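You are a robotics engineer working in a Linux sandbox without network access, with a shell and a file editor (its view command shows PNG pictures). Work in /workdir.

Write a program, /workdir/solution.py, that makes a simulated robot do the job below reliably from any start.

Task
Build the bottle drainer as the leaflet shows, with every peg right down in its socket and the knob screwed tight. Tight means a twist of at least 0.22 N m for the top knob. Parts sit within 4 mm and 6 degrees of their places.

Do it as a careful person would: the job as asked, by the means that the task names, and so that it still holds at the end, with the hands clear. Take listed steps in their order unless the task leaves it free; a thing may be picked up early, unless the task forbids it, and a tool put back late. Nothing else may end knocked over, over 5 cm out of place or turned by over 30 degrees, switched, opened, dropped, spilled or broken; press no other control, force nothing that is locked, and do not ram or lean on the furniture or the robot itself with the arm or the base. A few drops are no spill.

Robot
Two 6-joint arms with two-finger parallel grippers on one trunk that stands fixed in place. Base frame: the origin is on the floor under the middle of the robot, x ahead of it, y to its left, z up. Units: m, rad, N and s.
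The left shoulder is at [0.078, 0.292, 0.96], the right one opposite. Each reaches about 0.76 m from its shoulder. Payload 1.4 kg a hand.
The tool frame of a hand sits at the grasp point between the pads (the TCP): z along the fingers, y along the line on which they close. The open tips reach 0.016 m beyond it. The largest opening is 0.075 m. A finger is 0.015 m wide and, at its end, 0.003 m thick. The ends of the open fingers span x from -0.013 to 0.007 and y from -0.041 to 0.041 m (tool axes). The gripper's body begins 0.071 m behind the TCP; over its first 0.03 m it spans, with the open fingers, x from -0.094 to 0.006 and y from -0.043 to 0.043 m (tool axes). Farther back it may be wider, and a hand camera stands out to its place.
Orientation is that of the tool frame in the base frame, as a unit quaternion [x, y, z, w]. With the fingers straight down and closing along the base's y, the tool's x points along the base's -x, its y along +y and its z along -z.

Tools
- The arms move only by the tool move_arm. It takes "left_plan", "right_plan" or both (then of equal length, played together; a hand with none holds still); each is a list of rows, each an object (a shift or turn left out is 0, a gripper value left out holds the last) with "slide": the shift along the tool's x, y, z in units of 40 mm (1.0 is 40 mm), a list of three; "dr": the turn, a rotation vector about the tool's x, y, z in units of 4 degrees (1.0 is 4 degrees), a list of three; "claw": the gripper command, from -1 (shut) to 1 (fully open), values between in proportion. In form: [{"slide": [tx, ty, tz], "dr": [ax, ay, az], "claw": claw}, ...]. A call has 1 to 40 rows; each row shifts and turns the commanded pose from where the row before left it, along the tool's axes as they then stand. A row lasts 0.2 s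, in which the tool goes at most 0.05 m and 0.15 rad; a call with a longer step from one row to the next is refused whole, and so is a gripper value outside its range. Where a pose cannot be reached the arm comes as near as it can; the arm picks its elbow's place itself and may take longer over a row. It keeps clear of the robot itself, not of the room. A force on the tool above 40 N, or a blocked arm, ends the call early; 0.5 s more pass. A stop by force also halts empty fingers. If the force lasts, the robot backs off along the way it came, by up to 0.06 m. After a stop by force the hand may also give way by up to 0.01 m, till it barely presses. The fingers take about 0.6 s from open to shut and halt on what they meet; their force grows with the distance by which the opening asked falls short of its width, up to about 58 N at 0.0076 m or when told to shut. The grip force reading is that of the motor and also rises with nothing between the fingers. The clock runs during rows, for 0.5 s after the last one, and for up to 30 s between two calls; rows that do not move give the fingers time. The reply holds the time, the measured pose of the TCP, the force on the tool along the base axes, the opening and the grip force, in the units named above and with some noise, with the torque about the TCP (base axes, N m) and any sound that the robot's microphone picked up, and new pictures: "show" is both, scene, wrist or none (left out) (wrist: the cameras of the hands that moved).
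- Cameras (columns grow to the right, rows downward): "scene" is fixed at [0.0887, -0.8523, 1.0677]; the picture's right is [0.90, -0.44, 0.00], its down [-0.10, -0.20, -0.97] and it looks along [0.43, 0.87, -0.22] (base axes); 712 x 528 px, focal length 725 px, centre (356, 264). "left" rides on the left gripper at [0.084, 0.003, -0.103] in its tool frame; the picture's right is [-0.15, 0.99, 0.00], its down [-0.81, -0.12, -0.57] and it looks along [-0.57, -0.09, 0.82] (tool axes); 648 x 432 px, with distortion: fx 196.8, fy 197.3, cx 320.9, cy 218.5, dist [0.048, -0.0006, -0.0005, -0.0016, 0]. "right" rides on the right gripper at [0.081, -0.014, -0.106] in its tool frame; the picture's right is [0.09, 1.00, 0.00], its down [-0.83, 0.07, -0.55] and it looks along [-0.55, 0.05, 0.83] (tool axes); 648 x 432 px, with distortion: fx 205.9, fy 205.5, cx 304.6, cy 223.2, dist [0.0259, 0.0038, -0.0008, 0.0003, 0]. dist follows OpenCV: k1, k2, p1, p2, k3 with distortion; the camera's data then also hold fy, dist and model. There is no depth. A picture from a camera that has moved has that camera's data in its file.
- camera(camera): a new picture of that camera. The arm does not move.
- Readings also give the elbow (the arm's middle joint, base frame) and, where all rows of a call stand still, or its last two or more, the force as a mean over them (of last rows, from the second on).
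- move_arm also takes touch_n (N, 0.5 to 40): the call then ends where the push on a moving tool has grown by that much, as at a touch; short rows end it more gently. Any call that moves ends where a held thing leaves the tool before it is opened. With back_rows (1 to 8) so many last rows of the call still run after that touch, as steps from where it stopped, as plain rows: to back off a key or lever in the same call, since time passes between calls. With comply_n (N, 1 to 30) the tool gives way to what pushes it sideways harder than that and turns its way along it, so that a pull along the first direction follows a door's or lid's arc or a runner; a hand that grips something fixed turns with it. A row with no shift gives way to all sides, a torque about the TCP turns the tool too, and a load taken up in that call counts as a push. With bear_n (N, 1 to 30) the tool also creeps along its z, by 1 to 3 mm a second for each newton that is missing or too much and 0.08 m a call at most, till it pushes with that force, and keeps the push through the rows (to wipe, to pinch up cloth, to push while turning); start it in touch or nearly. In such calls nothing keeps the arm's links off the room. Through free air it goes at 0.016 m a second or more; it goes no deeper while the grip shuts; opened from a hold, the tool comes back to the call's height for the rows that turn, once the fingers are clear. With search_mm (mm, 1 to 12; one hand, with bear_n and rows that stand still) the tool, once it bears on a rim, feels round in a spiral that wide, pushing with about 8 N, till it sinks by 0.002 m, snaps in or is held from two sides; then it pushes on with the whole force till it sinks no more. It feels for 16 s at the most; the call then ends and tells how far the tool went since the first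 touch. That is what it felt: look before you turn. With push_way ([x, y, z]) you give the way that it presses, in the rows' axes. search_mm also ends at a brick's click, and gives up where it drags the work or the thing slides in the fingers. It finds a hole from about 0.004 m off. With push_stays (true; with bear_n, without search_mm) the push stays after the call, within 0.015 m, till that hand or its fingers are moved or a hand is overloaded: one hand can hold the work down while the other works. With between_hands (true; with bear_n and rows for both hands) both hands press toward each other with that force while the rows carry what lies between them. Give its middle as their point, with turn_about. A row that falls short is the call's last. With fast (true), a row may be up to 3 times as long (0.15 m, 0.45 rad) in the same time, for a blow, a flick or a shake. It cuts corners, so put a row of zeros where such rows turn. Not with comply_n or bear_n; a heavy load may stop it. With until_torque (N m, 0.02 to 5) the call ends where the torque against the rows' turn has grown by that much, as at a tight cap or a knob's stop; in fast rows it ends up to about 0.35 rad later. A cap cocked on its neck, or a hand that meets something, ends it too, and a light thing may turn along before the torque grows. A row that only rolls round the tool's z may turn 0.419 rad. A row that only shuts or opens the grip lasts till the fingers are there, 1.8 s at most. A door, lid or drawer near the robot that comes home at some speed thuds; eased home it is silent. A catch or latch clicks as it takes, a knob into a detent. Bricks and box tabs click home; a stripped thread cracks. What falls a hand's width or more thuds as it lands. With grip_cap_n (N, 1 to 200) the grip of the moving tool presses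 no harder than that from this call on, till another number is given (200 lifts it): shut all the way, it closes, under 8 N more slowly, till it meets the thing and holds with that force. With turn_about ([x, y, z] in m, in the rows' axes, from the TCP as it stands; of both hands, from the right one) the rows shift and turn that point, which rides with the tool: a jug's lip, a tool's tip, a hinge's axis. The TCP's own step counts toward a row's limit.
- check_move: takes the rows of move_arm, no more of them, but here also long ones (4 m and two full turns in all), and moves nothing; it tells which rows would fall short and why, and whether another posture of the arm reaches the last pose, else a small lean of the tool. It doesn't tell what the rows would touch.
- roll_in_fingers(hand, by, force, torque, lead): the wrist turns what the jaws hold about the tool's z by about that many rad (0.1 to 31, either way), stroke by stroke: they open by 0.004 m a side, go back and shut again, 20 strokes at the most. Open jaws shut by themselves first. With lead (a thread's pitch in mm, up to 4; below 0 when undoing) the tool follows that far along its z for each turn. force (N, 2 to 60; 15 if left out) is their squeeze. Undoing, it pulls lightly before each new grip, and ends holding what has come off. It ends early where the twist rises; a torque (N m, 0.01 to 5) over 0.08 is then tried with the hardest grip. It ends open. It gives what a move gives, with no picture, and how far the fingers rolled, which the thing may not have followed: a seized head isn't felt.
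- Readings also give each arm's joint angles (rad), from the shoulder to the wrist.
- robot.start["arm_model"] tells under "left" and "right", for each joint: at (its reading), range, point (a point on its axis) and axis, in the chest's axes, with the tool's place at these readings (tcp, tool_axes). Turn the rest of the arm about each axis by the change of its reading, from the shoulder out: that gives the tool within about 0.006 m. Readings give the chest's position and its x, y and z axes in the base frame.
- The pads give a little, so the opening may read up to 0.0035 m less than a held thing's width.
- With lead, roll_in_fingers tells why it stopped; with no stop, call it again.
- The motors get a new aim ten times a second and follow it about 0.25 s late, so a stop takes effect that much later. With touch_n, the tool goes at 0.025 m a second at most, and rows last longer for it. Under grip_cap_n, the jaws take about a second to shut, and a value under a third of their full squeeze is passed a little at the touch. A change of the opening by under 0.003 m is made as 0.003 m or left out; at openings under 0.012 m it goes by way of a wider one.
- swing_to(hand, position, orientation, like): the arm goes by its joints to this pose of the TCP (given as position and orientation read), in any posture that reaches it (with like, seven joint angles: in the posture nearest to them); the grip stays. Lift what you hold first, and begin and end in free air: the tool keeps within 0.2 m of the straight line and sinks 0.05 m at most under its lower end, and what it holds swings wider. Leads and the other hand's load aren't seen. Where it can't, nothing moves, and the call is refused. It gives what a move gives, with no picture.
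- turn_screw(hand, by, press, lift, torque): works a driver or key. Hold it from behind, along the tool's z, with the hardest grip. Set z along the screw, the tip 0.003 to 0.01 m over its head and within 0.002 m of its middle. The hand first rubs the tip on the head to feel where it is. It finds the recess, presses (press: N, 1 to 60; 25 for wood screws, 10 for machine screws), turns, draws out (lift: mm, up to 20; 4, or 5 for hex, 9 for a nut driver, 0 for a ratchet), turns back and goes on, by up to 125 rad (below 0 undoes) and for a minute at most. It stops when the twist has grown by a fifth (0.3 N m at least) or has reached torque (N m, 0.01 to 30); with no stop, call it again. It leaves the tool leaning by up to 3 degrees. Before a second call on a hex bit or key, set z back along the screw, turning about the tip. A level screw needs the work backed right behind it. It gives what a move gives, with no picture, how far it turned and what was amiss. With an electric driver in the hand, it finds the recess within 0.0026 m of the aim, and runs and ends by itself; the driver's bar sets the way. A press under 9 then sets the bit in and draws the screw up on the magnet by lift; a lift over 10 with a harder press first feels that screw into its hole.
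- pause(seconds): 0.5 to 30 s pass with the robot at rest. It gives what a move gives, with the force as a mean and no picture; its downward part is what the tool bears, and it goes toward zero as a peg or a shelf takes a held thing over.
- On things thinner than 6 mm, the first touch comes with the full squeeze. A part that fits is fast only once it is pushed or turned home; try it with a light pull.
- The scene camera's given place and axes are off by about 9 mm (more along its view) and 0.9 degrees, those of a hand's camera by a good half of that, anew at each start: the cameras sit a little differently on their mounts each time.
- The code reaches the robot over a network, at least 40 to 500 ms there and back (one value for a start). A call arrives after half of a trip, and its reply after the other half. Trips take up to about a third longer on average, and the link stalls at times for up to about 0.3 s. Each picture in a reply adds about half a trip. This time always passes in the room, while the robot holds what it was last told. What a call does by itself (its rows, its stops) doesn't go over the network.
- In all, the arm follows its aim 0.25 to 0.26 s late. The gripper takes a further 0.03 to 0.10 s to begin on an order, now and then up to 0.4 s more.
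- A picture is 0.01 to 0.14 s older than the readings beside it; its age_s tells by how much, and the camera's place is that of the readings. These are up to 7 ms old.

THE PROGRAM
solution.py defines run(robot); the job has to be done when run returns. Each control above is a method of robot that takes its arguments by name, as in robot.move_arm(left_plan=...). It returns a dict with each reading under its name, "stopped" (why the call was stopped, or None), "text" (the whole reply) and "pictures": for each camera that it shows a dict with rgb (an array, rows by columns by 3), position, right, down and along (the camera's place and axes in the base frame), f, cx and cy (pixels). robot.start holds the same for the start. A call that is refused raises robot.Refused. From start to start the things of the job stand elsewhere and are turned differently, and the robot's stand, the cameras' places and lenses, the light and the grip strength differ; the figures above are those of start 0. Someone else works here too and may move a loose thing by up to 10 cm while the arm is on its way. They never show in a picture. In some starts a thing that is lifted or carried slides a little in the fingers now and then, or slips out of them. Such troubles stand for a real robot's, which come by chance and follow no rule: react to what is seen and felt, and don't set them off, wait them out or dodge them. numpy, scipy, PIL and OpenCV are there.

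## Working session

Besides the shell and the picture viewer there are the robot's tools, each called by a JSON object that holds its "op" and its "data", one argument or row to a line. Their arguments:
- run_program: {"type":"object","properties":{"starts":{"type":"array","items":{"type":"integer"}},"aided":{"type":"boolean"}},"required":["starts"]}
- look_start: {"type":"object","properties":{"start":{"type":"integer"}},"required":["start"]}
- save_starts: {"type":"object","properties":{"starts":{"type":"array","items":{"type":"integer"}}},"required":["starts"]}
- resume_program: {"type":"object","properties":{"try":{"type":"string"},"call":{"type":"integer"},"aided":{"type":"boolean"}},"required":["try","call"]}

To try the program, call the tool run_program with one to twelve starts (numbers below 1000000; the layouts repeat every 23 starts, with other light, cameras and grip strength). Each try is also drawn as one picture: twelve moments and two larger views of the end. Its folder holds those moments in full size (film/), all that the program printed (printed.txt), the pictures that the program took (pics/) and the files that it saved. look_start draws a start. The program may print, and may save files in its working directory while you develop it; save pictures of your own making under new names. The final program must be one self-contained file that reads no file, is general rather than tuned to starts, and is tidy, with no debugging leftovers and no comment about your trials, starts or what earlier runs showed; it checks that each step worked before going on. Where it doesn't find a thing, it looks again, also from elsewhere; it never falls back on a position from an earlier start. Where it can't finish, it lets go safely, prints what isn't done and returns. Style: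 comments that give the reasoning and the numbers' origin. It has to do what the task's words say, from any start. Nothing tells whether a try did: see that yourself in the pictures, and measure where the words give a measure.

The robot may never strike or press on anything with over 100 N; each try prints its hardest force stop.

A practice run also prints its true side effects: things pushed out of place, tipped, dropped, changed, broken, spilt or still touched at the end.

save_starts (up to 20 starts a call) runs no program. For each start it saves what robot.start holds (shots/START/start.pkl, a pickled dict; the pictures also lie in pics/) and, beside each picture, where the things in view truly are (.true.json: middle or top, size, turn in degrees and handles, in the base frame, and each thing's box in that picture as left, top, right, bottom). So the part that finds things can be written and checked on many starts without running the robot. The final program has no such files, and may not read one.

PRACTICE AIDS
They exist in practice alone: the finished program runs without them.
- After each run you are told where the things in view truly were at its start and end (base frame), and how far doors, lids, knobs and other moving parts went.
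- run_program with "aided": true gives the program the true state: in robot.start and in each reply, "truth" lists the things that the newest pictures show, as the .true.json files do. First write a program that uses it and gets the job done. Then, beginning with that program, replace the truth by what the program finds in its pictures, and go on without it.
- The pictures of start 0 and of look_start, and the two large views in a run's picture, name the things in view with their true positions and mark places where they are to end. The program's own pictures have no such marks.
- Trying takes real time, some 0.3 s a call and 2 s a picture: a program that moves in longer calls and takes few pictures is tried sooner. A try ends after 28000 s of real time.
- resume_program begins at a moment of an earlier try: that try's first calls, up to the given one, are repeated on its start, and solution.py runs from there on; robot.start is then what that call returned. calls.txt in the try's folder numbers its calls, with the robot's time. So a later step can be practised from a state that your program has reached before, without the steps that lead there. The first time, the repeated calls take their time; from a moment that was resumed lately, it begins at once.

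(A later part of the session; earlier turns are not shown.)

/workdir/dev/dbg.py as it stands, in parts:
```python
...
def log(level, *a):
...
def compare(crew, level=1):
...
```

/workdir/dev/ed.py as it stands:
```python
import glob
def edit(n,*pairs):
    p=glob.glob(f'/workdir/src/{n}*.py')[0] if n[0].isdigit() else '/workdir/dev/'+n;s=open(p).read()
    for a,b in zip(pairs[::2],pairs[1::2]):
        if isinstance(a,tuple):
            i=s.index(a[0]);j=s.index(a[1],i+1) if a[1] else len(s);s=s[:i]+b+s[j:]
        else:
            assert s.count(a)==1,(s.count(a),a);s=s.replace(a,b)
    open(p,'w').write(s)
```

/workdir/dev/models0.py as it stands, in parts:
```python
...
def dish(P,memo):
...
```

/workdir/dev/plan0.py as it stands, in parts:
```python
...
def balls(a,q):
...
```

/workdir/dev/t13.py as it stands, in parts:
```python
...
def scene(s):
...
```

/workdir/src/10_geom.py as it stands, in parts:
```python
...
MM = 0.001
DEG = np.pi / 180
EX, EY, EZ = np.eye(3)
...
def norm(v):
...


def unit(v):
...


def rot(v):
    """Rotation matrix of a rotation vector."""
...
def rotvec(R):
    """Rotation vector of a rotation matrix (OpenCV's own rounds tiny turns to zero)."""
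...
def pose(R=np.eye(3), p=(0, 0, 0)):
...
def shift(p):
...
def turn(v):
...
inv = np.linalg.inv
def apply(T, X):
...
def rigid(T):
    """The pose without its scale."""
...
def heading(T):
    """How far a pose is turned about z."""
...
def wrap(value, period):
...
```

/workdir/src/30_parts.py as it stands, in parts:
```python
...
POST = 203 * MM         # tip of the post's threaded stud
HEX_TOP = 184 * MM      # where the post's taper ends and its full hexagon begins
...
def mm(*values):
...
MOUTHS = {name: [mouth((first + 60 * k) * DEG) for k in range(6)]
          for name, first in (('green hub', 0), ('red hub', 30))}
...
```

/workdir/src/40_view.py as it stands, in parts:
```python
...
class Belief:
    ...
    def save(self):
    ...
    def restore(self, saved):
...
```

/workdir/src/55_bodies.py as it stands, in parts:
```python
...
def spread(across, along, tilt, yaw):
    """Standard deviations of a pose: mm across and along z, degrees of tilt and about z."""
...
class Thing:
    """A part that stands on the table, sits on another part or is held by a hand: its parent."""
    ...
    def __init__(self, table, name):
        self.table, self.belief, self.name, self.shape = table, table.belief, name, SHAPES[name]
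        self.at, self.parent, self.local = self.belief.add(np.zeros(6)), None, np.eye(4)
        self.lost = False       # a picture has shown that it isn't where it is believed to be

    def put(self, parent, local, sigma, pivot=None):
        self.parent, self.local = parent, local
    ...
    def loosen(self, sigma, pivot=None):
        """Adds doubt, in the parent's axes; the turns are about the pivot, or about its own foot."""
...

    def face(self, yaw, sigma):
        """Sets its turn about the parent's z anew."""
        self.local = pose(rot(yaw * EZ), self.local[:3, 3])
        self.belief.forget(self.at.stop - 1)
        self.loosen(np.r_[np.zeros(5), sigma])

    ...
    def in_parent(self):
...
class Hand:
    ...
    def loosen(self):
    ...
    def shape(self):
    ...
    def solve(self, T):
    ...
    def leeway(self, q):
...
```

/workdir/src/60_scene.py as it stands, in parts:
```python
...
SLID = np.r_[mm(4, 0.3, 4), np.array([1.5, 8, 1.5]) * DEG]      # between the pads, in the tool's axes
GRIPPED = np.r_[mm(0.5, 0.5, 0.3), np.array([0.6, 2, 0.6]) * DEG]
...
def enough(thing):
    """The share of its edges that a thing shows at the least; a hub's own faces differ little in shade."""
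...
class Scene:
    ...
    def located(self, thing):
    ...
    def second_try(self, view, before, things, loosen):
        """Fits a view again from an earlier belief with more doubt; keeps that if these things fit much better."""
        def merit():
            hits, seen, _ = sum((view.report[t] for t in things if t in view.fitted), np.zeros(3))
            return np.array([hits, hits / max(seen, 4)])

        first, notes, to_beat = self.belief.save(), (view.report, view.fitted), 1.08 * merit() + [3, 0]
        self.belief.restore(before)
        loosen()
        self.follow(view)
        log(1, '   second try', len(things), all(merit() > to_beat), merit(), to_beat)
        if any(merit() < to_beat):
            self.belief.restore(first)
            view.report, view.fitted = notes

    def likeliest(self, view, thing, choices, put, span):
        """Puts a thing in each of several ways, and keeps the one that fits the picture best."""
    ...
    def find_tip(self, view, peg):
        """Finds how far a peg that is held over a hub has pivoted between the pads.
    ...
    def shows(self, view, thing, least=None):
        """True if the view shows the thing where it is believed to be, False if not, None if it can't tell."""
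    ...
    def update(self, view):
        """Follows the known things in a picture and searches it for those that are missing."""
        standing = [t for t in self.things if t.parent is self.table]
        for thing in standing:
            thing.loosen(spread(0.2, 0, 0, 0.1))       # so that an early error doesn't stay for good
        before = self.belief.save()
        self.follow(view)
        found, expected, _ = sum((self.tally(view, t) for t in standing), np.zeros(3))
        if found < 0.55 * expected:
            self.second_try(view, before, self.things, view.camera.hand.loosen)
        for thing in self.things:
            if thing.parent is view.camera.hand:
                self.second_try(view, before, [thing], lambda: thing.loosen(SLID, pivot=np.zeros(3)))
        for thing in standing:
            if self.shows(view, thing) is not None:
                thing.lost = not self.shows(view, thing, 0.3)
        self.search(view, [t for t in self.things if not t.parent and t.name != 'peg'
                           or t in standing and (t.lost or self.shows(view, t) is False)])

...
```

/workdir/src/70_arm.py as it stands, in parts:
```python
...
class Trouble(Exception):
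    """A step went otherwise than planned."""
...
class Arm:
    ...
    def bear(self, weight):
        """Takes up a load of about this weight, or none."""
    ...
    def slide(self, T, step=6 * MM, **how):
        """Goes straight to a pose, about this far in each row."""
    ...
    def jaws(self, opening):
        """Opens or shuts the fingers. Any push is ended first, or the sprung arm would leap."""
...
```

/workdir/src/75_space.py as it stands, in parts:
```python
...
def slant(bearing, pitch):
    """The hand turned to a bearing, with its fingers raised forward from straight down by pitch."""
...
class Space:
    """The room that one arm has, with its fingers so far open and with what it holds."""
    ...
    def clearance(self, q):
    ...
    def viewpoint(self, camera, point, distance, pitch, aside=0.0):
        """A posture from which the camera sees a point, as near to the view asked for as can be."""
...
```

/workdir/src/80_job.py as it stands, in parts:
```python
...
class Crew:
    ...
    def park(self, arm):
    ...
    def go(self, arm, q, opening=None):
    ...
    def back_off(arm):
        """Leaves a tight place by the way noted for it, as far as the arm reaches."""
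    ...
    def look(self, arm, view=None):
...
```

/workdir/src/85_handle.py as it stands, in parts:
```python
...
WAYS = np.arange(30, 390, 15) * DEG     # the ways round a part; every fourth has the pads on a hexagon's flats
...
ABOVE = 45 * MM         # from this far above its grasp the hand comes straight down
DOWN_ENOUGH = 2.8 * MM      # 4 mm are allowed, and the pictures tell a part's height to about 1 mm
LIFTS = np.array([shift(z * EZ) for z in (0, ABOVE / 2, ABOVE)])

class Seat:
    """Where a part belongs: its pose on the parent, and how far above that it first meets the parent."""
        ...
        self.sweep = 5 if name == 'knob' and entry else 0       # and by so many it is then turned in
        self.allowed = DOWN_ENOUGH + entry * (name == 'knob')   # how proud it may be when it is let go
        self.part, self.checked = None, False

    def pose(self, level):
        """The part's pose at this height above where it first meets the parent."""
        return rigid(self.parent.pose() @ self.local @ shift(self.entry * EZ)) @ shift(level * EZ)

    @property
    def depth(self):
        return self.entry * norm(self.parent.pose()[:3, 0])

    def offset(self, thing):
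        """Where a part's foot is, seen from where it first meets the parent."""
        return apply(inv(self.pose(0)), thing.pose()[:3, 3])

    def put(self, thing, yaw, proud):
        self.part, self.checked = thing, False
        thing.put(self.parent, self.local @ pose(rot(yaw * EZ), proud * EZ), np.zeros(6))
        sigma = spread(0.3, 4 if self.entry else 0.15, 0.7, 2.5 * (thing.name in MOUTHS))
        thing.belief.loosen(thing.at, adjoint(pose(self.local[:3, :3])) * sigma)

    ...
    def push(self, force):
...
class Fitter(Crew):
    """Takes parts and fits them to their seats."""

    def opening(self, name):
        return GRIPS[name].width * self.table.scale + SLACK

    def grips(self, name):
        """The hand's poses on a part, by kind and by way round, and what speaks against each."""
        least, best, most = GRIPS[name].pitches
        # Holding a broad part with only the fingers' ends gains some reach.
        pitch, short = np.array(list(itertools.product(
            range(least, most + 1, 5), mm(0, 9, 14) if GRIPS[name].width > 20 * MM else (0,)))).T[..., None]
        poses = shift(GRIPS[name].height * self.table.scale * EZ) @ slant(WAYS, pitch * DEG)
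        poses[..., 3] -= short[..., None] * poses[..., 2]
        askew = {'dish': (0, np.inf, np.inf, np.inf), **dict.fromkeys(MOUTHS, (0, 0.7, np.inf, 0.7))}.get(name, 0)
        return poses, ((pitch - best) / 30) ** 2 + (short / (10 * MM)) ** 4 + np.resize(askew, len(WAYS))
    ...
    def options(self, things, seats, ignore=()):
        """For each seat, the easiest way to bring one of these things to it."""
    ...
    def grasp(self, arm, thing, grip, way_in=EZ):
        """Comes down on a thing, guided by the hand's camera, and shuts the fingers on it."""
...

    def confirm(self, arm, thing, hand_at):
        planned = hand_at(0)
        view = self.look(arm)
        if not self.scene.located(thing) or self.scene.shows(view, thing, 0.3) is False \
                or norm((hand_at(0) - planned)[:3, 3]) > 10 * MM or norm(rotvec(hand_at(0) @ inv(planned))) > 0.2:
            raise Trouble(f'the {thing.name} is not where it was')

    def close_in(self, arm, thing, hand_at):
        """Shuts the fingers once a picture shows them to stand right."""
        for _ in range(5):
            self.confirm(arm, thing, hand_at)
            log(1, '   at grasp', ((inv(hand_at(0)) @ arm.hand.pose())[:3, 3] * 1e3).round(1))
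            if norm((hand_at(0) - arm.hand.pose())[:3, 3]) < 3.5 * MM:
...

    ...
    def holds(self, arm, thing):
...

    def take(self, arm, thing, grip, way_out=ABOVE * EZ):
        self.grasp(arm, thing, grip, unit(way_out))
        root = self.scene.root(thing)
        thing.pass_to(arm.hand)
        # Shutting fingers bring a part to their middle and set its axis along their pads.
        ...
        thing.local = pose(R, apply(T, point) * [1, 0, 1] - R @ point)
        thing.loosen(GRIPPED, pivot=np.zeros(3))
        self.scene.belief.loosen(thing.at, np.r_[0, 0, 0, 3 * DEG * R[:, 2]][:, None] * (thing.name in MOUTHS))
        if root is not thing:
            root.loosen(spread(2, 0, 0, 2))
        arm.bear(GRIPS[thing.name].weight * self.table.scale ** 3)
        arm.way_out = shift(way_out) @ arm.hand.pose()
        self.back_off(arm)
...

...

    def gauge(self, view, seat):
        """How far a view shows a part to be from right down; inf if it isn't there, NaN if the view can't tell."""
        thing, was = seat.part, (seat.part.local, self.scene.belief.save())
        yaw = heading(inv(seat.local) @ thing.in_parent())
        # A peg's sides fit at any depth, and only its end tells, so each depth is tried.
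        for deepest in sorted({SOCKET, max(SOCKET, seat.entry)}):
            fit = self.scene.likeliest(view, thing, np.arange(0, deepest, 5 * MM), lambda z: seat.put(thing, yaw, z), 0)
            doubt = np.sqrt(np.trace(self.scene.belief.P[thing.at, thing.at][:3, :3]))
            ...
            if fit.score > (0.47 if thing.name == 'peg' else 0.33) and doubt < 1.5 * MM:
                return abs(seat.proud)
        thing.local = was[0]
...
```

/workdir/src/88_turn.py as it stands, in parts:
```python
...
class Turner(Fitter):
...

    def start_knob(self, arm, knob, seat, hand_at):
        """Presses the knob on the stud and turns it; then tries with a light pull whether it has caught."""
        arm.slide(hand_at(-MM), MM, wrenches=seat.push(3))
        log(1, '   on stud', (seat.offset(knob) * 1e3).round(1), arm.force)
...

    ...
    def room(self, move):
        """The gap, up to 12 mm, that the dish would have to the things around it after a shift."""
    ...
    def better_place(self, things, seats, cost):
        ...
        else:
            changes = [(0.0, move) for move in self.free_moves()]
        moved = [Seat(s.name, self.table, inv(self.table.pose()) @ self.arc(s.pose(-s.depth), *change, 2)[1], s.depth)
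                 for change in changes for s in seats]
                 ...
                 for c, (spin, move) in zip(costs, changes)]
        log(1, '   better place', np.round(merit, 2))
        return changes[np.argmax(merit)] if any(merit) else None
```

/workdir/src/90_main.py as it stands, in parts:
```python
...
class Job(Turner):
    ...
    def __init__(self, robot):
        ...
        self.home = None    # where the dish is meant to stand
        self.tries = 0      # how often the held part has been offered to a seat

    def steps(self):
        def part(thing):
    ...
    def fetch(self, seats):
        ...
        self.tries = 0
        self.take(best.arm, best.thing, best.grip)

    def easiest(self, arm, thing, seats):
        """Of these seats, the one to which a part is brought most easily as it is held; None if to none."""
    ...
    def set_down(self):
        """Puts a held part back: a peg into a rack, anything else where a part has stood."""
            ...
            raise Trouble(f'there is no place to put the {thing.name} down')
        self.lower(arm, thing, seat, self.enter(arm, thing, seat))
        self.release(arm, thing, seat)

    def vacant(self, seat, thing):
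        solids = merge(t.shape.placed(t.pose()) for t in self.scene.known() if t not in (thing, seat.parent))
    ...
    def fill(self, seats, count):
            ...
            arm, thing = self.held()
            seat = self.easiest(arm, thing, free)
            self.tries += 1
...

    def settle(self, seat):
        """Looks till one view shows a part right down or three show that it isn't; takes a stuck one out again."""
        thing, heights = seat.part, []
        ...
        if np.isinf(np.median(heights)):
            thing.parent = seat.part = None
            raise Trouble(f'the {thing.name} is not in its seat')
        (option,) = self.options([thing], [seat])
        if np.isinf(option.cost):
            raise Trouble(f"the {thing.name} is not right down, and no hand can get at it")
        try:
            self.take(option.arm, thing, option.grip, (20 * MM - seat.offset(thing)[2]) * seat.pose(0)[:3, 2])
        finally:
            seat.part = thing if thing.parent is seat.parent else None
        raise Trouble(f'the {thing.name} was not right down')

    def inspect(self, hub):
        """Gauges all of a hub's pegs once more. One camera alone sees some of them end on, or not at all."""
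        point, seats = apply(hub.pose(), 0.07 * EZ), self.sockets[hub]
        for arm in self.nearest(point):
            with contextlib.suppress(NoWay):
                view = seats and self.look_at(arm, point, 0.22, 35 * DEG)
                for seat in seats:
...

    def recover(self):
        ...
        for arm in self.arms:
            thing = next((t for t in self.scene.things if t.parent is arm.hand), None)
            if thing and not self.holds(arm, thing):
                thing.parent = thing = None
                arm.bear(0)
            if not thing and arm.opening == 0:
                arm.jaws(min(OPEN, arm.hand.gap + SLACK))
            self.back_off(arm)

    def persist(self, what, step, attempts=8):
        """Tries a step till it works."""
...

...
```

```bash
cd /workdir && rm -rf dev/src_bak5 && cp -r src dev/src_bak5 && cd dev && cat > e.py <<'E'
from ed import edit
edit('55','''        self.lost = False       # a picture has shown that it isn't where it is believed to be
''','''        self.lost = False       # a picture has shown that it isn't where it is believed to be
        self.fell_at = None     # where it was when it fell, if it has fallen
''','''    def face(self, yaw''','''    def fall(self):
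        self.fell_at, self.parent = self.middle, None

    @property
    def middle(self):
        return apply(self.pose(), self.shape.balls[:, :3].mean(0))

    @property
    def lying(self):
        return self.parent is self.table and self.local[2, 2] < 0.9

    def face(self, yaw''')
edit('60','''        if any(merit() < to_beat):
            self.belief.restore(first)
            view.report, view.fitted = notes
''','''        if all(merit() > to_beat):
            return True
        self.belief.restore(first)
        view.report, view.fitted = notes
        return False
''',('''        for thing in self.things:
            if thing.parent is view.camera.hand''','''        for thing in standing:
            if self.shows'''),'',
"if not t.parent and t.name != 'peg'\n","if not t.parent and t.name != 'peg'\n")
edit('85','''    def put(self, thing, yaw, proud):
        self.part, self.checked = thing, False
        thing.put(self.parent, self.local @ pose(rot(yaw * EZ), proud * EZ), np.zeros(6))
        sigma = spread(0.3, 4 if self.entry else 0.15, 0.7, 2.5 * (thing.name in MOUTHS))
''','''    def way(self, thing):
        return heading(inv(self.pose(0)) @ thing.pose())

    def hand(self, thing, level, way=None):
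        """The pose of the hand that has its part at this level, turned this way round or as it is."""
        return self.pose(level) @ turn((self.way(thing) if way is None else way) * EZ) @ inv(thing.in_parent())

    def put(self, thing, way, proud):
        """Takes a part to be in this seat; the less deep a peg is, the more it can lean."""
        self.part, self.checked = thing, False
        thing.put(self.parent, self.local @ pose(rot(way * EZ), proud * EZ), np.zeros(6))
        lean = 0.7 + 0.15 * proud / MM * (thing.name == 'peg')
        sigma = spread(0.3, 4 if self.entry else 0.15, lean, 2.5 * (thing.name in MOUTHS))
''',
('    def confirm','    def close_in'),'''    def confirm(self, arm, thing, hand_at):
        planned = hand_at(0)
        view = self.look(arm)
        there = self.scene.located(thing) and self.scene.shows(view, thing, 0.3) is not False
        moved = norm((hand_at(0) - planned)[:3, 3]) > 10 * MM or norm(rotvec(hand_at(0) @ inv(planned))) > 0.2
        if not there and not moved and (thing.lying or thing.parent in self.scene.racks and not thing.parent.lost):
            thing.fall()
        if moved or not there:
            raise Trouble(f'the {thing.name} is not where it was')

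''',
'''    def take(self, arm, thing, grip, way_out=ABOVE * EZ):
        self.grasp(arm, thing, grip, unit(way_out))
        root = self.scene.root(thing)
''','''    def take(self, arm, thing, grip, way_in=EZ):
        self.grasp(arm, thing, grip, way_in)
        root = self.scene.root(thing)
        self.tries, self.over = 0, Seat(thing.name, thing.parent, thing.in_parent(), 0)
''',
("        thing.loosen(GRIPPED, pivot=np.zeros(3))","        if root is not thing"),'''        self.doubt(thing, GRIPPED)
''',
("        arm.way_out = shift(way_out) @","    def gauge"),'''
    def lift(self, arm, thing, height=ABOVE):
        arm.way_out = shift(height * EZ) @ arm.hand.pose()
        self.back_off(arm)
        self.watch(arm, thing)

    def doubt(self, thing, sigma):
        """Allows for a held part having moved between the pads; a hub can also roll from flats to corners."""
        thing.loosen(sigma, pivot=np.zeros(3))
        if thing.name in MOUTHS:
            self.scene.belief.loosen(thing.at, 5 * sigma[3] * np.r_[0, 0, 0, thing.in_parent()[:3, 2]][:, None])

    def watch(self, arm, thing, over=None):
        """Looks how a part sits in the fingers, and at whatever else is in view."""
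        if not self.holds(arm, thing):
            raise Trouble(f'the {thing.name} slipped out of the fingers')
        self.doubt(thing, 0.3 * GRIPPED * [1, 1, 1, 1, 2.5 if thing.name == 'peg' and self.tries < 2 else 1, 1])
        view, was = arm.view(), thing.in_parent()
        if over in (self.scene.green, self.scene.red) and self.tries < 2:
            self.scene.find_tip(view, thing)
        before = self.scene.belief.save()
        self.look(arm, view)
        if thing.name in MOUTHS or self.tries < 2:
            self.scene.second_try(view, before, [thing], lambda: self.doubt(thing, SLID))
        # Only a hub has edges enough for one camera to tell how it has slid.
        change = thing.in_parent() @ inv(was)
        slid = thing.name not in MOUTHS and (norm(change[:3, 3]) > 2.5 * MM or norm(rotvec(change)) > 4 * DEG)
        if self.tries < 2 and (slid or self.scene.shows(view, thing, 0.3) is False):
            thing.put(arm.hand, was, GRIPPED, pivot=np.zeros(3))
            self.tries = 1
            raise Trouble(f'the {thing.name} may have slid in the fingers')

    def cross_check(self, arm, thing):
        """Shows a held part to the other hand's camera, midway between the arms.

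        Its own hand's camera lies in the plane in which it slides and pivots, and so hardly sees how.
        """
        other, was = self.other(arm), thing.in_parent()
        x, z, pitch = np.array(list(itertools.product((0.3, 0.36, 0.42), (0.92, 1.0, 1.08, 1.16), (20, 35, 50)))).T
        poses = slant(arm.side * 50 * DEG, pitch * DEG)
        poses[:, :3, 3] = np.c_[x, 0 * x, z]
        self.park(other)
        cost = Space(self.scene, arm).cost(poses[:, None], 29 * MM) + 3 * z
        self.go(arm, arm.hand.solve(poses[cost.argmin()]))
        self.go(other, Space(self.scene, other).viewpoint(other.camera, thing.middle, 0.22, 25 * DEG))

        def pivoted(angle_):
            thing.put(arm.hand, turn(angle_ * EY) @ was, np.zeros(6))
            self.doubt(thing, SLID)

        self.doubt(thing, SLID)
        fit = self.scene.likeliest(self.look(other), thing, np.arange(-30, 31, 10) * DEG, pivoted, 15)
        log(1, '   crossed', round(fit.score, 2), round(fit.seen.sum()), ((thing.in_parent() @ inv(was))[:3, 3] * 1e3).round(1), (rotvec(thing.in_parent() @ inv(was)) / DEG).round(1))
        if fit.score < enough(thing):
            thing.put(arm.hand, was, GRIPPED, pivot=np.zeros(3))
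        self.look(arm)

    def enter(self, arm, thing, seat):
        """Brings a held part over its seat, lines it up by eye and leads it in.

        The arm comes to rest a millimetre or two off, by chance. So the part goes down in small steps:
        the first ones teach the arm its lag, and each of the last is another chance at a light force.
        """
        def hand_at(level, twist=0.0):
            return seat.hand(thing, level, way + twist) @ shift(aside)

        def sinks(level, twist=0.0):
            arm.slide(hand_at(level, twist), 2.5 * MM)
            log(1, '   in', (seat.offset(thing) * 1e3).round(1), (rotvec(inv(seat.pose(0) @ turn(way * EZ)) @ rigid(thing.pose())) / DEG).round(1), arm.force)
            return seat.offset(thing)[2] < level + 4.5 * MM and norm(seat.offset(thing)[:2]) < 6 * MM

        space = Space(self.scene, arm, self.opening(thing.name), [thing], alone=True)
        cost = seat.costs(space, inv(thing.in_parent())[None])[0, ::seat.period]
        way, aside = WAYS[cost.argmin() * seat.period] - WAYS[0], ASIDE[self.tries % len(ASIDE)] * EX
        self.over = seat
        self.park(self.other(arm))
        self.go(arm, arm.hand.solve(hand_at(30 * MM)))
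        self.watch(arm, thing)
        log(1, '   at 30', (seat.offset(thing) * 1e3).round(1))
        arm.way_out = hand_at(30 * MM)
        arm.slide(hand_at(10 * MM), 4 * MM, free=True)
        self.watch(arm, thing, seat.parent)
        log(1, '   at 10', (seat.offset(thing) * 1e3).round(1))
        for level in mm(7, 4.5, 2.5, 1.5, 1):
            arm.slide(hand_at(level), 2.5 * MM, free=level > 2 * MM)
            log(1, '   near', (seat.offset(thing) * 1e3).round(1))
            if level < 3 * MM and norm(seat.offset(thing)[:2]) < 1.3 * MM + norm(aside):
                break
        if seat.entry > 10 * MM and not [sinks(level) for level in mm(-2.5, -4, -5.5, -8)][-1]:
            self.scene.root(seat.parent).loosen(spread(1, 0, 0, 1))
            raise Trouble(f'the {thing.name} did not go in')
        if thing.name in MOUTHS and seat.entry:
            taper = (HEX_TOP - POST) * self.table.scale
            for twist in (0, 0, 4, -4, 8, -8, 13, -13, 19, -19):
                if sinks(taper - 10 * MM, twist * DEG):
                    return
                sinks(taper + 10 * MM)
                self.watch(arm, thing)
            raise Trouble(f'the {thing.name} does not pass onto the hexagon')

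    def press_home(self, arm, thing, seat):
        """Pushes a peg in, harder and harder, till it is down."""
        # Aiming 3 mm ahead adds up to 8 N; from about 30 N on the peg slides between the pads.
        force, way = 4, seat.way(thing)
        while force < 26:
            before = seat.offset(thing)[2]
            arm.slide(seat.hand(thing, before - 3 * MM, way), MM, wrenches=seat.push(force))
            *aside, level = seat.offset(thing)
            log(1, '   push', force, (seat.offset(thing) * 1e3).round(1), round(seat.depth * 1e3, 1), (arm.force @ seat.pose(0)[:3, :3]).round(1))
            if np.hypot(*aside) > 12 * MM or force < 15 and level < -seat.depth - 8 * MM:
                raise Trouble('the peg has missed its socket')
            if force >= 10 and level < -seat.depth and (level > before - MM or force >= 19):
                return
            force += 3 * (level > before - 5 * MM)

    def lower(self, arm, thing, seat):
        """Leads a part down the post as far as the open hand has room."""
        poses = np.array([seat.hand(thing, -z) for z in np.linspace(min(30 * MM, seat.depth), seat.depth, 50)])
        q, space = arm.hand.solve(poses), Space(self.scene, arm, self.opening(thing.name), [thing])
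        barred = (arm.hand.leeway(q) < 0.03) | ~(space.clearance(np.nan_to_num(q)) > 4 * MM)
        arm.slide(poses[max(0, np.argmax(np.r_[barred, True]) - 1)])
        log(1, '   lowered', (seat.offset(thing) * 1e3).round(1), round(seat.depth * 1e3, 1), arm.force)

    def release(self, arm, thing, seat):
        """Lets a part go in its seat, looks how it has settled, and draws the hand off it."""
        arm.way_out = shift(max(ABOVE, -20 * MM - seat.offset(thing)[2]) * seat.pose(0)[:3, 2]) @ arm.hand.pose()
        arm.bear(0)
        seat.receive(thing)
        arm.jaws(self.opening(thing.name))
        self.scene.root(thing).loosen(spread(1.5, 0, 0, 1.5))
        view = self.look(arm)
        compare(self)
        seat.checked = not seat.entry or self.gauge(view, seat) < seat.allowed
        self.back_off(arm)

''',
'''    @property
    def proud(self):''','''    def receive(self, thing):
        way = self.way(thing)
        self.put(thing, way - wrap(way, 60 * DEG), self.allowed - DOWN_ENOUGH)

    @property
    def proud(self):''',
'''        yaw = heading(inv(seat.local) @ thing.in_parent())
''','''        way = seat.way(thing)
''',"seat.put(thing, yaw, z), 0)","seat.put(thing, way, z), 8)","return abs(seat.proud)","return seat.proud",
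'''LIFTS = np''','''ASIDE = mm(0, 0, 0, -2, 2)      # by try: later ones probe along the line of sight, where pictures tell least
LIFTS = np''',
'''    """Takes parts and fits them to their seats."""
''','''    """Takes parts and fits them to their seats."""

    def __init__(self, robot):
        super().__init__(robot)
        self.tries = 0      # how often the held part has been offered to a seat
        self.over = None    # the seat that it last left or was brought to
''')
edit('88',"def start_knob(self, arm, knob, seat, hand_at):","def start_knob(self, arm, knob, seat):","hand_at(-MM)","seat.hand(knob, -MM)",
("        moved = [Seat(","        log(1, '   better place'"),'''        here, merit = self.dish.local, []
        for spin, move in changes:
            self.dish.local = shift(move) @ here @ turn(spin * EZ)
            costs = np.array([option.cost for option in self.options(things, seats)])
            merit.append(np.exp(-costs - 0.2 * abs(spin) - 12 * norm(move)).sum() * (costs.min() < cost - 1))
        self.dish.local = here
''')
edit('90','''        self.tries = 0      # how often the held part has been offered to a seat
''','','''        self.tries = 0
        self.take(best.arm, best.thing, best.grip)
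''','''        self.take(best.arm, best.thing, best.grip)
        self.lift(best.arm, best.thing)
''','''        self.lower(arm, thing, seat, self.enter(arm, thing, seat))
        self.release(arm, thing, seat)
''','''        self.enter(arm, thing, seat)
        self.lower(arm, thing, seat)
        self.release(arm, thing, seat)
''',("            seat = self.easiest(arm, thing, free)","    def settle"),'''            if self.tries and thing.name not in MOUTHS:
                self.cross_check(arm, thing)
            self.tries += 1
            seat = self.easiest(arm, thing, free)
            if not seat or self.tries >= len(ASIDE):
                self.set_down()
                raise Trouble(f"the {thing.name} couldn't be fitted as it sat in the fingers")
            self.enter(arm, thing, seat)
            {'peg': self.press_home, 'knob': self.start_knob}.get(thing.name, self.lower)(arm, thing, seat)
            self.release(arm, thing, seat)

''',"takes a stuck one out again","then takes hold of it again",
("            thing.parent = seat.part = None","    def inspect"),'''            seat.part = None
            thing.fall()
            raise Trouble(f'the {thing.name} is not in its seat')
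        (option,) = self.options([thing], [seat])
        if np.isinf(option.cost):
            raise Trouble(f'the {thing.name} is not right down, and no hand can get at it')
        self.take(option.arm, thing, option.grip, unit(thing.pose()[:3, 2]))
        seat.part = None
        if thing.name == 'peg':     # pulling it out would lift a loose hub, so it is set straight and pushed again
            self.over = seat
            self.press_home(option.arm, thing, seat)
            self.release(option.arm, thing, seat)
        else:
            self.lift(option.arm, thing, 20 * MM - seat.offset(thing)[2])
        raise Trouble(f'the {thing.name} was not right down')

''',("            thing = next((t for t in self.scene.things if t.parent is arm.hand), None)","            if not thing and arm.opening"),'''            thing = next((t for t in self.scene.things if t.parent is arm.hand), None)
            if thing and not self.holds(arm, thing):
                # Over a seat it may have dropped into it; the next looks will tell.
                (self.over.receive if norm(self.over.offset(thing)[:2]) < 8 * MM else Thing.fall)(thing)
                thing = None
                arm.bear(0)
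''',"attempts=8","attempts=12")
edit('90','''        seat.part = None
        if thing.name == 'peg':     # pulling it out would lift a loose hub, so it is set straight and pushed again
            self.over = seat
''','''        seat.part, self.over = None, seat
        if thing.name == 'peg':     # pulling it out would lift a loose hub, so it is set straight and pushed again
''')
E
python e.py; cat x8.py; cat build.py
```

```text
def tr(): return [(t['centre'],t['yaw'],{k:v for k,v in t.items() if 'tilt' in k}) for t in DBG['truth'] if 'dish' in t['name']]
def run(robot):
    c=loads(STATE,Spy(robot));S=c.scene
    try:
        for h,lift,tq,n in ((178,0,.5,6),(178,12,.4,6),(178,17,.3,6),(178,22,.2,6),(168,7,.5,6)):
            GRIPS['dish']=GRIPS['dish']._replace(height=h*MM)
            arm,grip,share=c.plan_swing(S.dish,-60*DEG)
            c.grasp(arm,S.dish,grip);T0=arm.hand.pose();log(1,'TEST',h,lift,tr())
            P=c.arc(T0,-60*DEG,STILL,2*n+1)
            W=wrench(lift*EZ,T0[:3,3],-tq*EZ)
            arm.follow(np.array([T0]*3),wrenches=np.linspace(0,1,4)[1:,None]*wrench(lift*EZ,T0[:3,3]))
            log(1,'  X lifted',((arm.hand.pose()-T0)[:3,3]*1e3).round(1),arm.force,arm.torque,arm.hand.gap)
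            for k in range(n):
                arm.follow(P[2*k+1:2*k+3],wrenches=W)
                log(1,'  X',k,((arm.hand.pose()-T0)[:3,3]*1e3).round(1),(rotvec(arm.hand.pose()@inv(T0))/DEG).round(1),arm.force,arm.torque,arm.hand.gap)
            arm.way_out=LIFTS[-1]@arm.hand.pose()
            arm.follow(np.array([P[-1]]*4),wrenches=np.linspace(1,0,5)[1:,None]*W)
            c.let_go(arm,S.dish,np.linspace(-60*DEG,0,7));log(1,'  X end',tr());c.back_off(arm)
    except Exception: log(0,traceback.format_exc()[-700:])
# build.py final | build.py dev [experiment.py] [state.bin]
import sys,glob,re,base64
src=''.join(open(f).read().rstrip('\n')+'\n\n\n' for f in sorted(glob.glob('/workdir/src/[0-9]*.py'))).rstrip('\n')+'\n'
if sys.argv[1]=='final':
    src=''.join(l for l in src.splitlines(True) if not re.match(r'\s*(log|trace|keep|compare)\(',l) and not l.rstrip().endswith('# dev'))
else:
    src+='\n\n'+open('/workdir/dev/dbg.py').read()
    if len(sys.argv)>3: src+='\nSTATE=base64.b64decode(%r)\n'%base64.b64encode(open(sys.argv[3],'rb').read())
    if len(sys.argv)>2: src+='\n\n'+open(sys.argv[2]).read()
compile(src,'solution.py','exec')
open('/workdir/solution.py','w').write(src)
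print(len(src.splitlines()),'lines')
```

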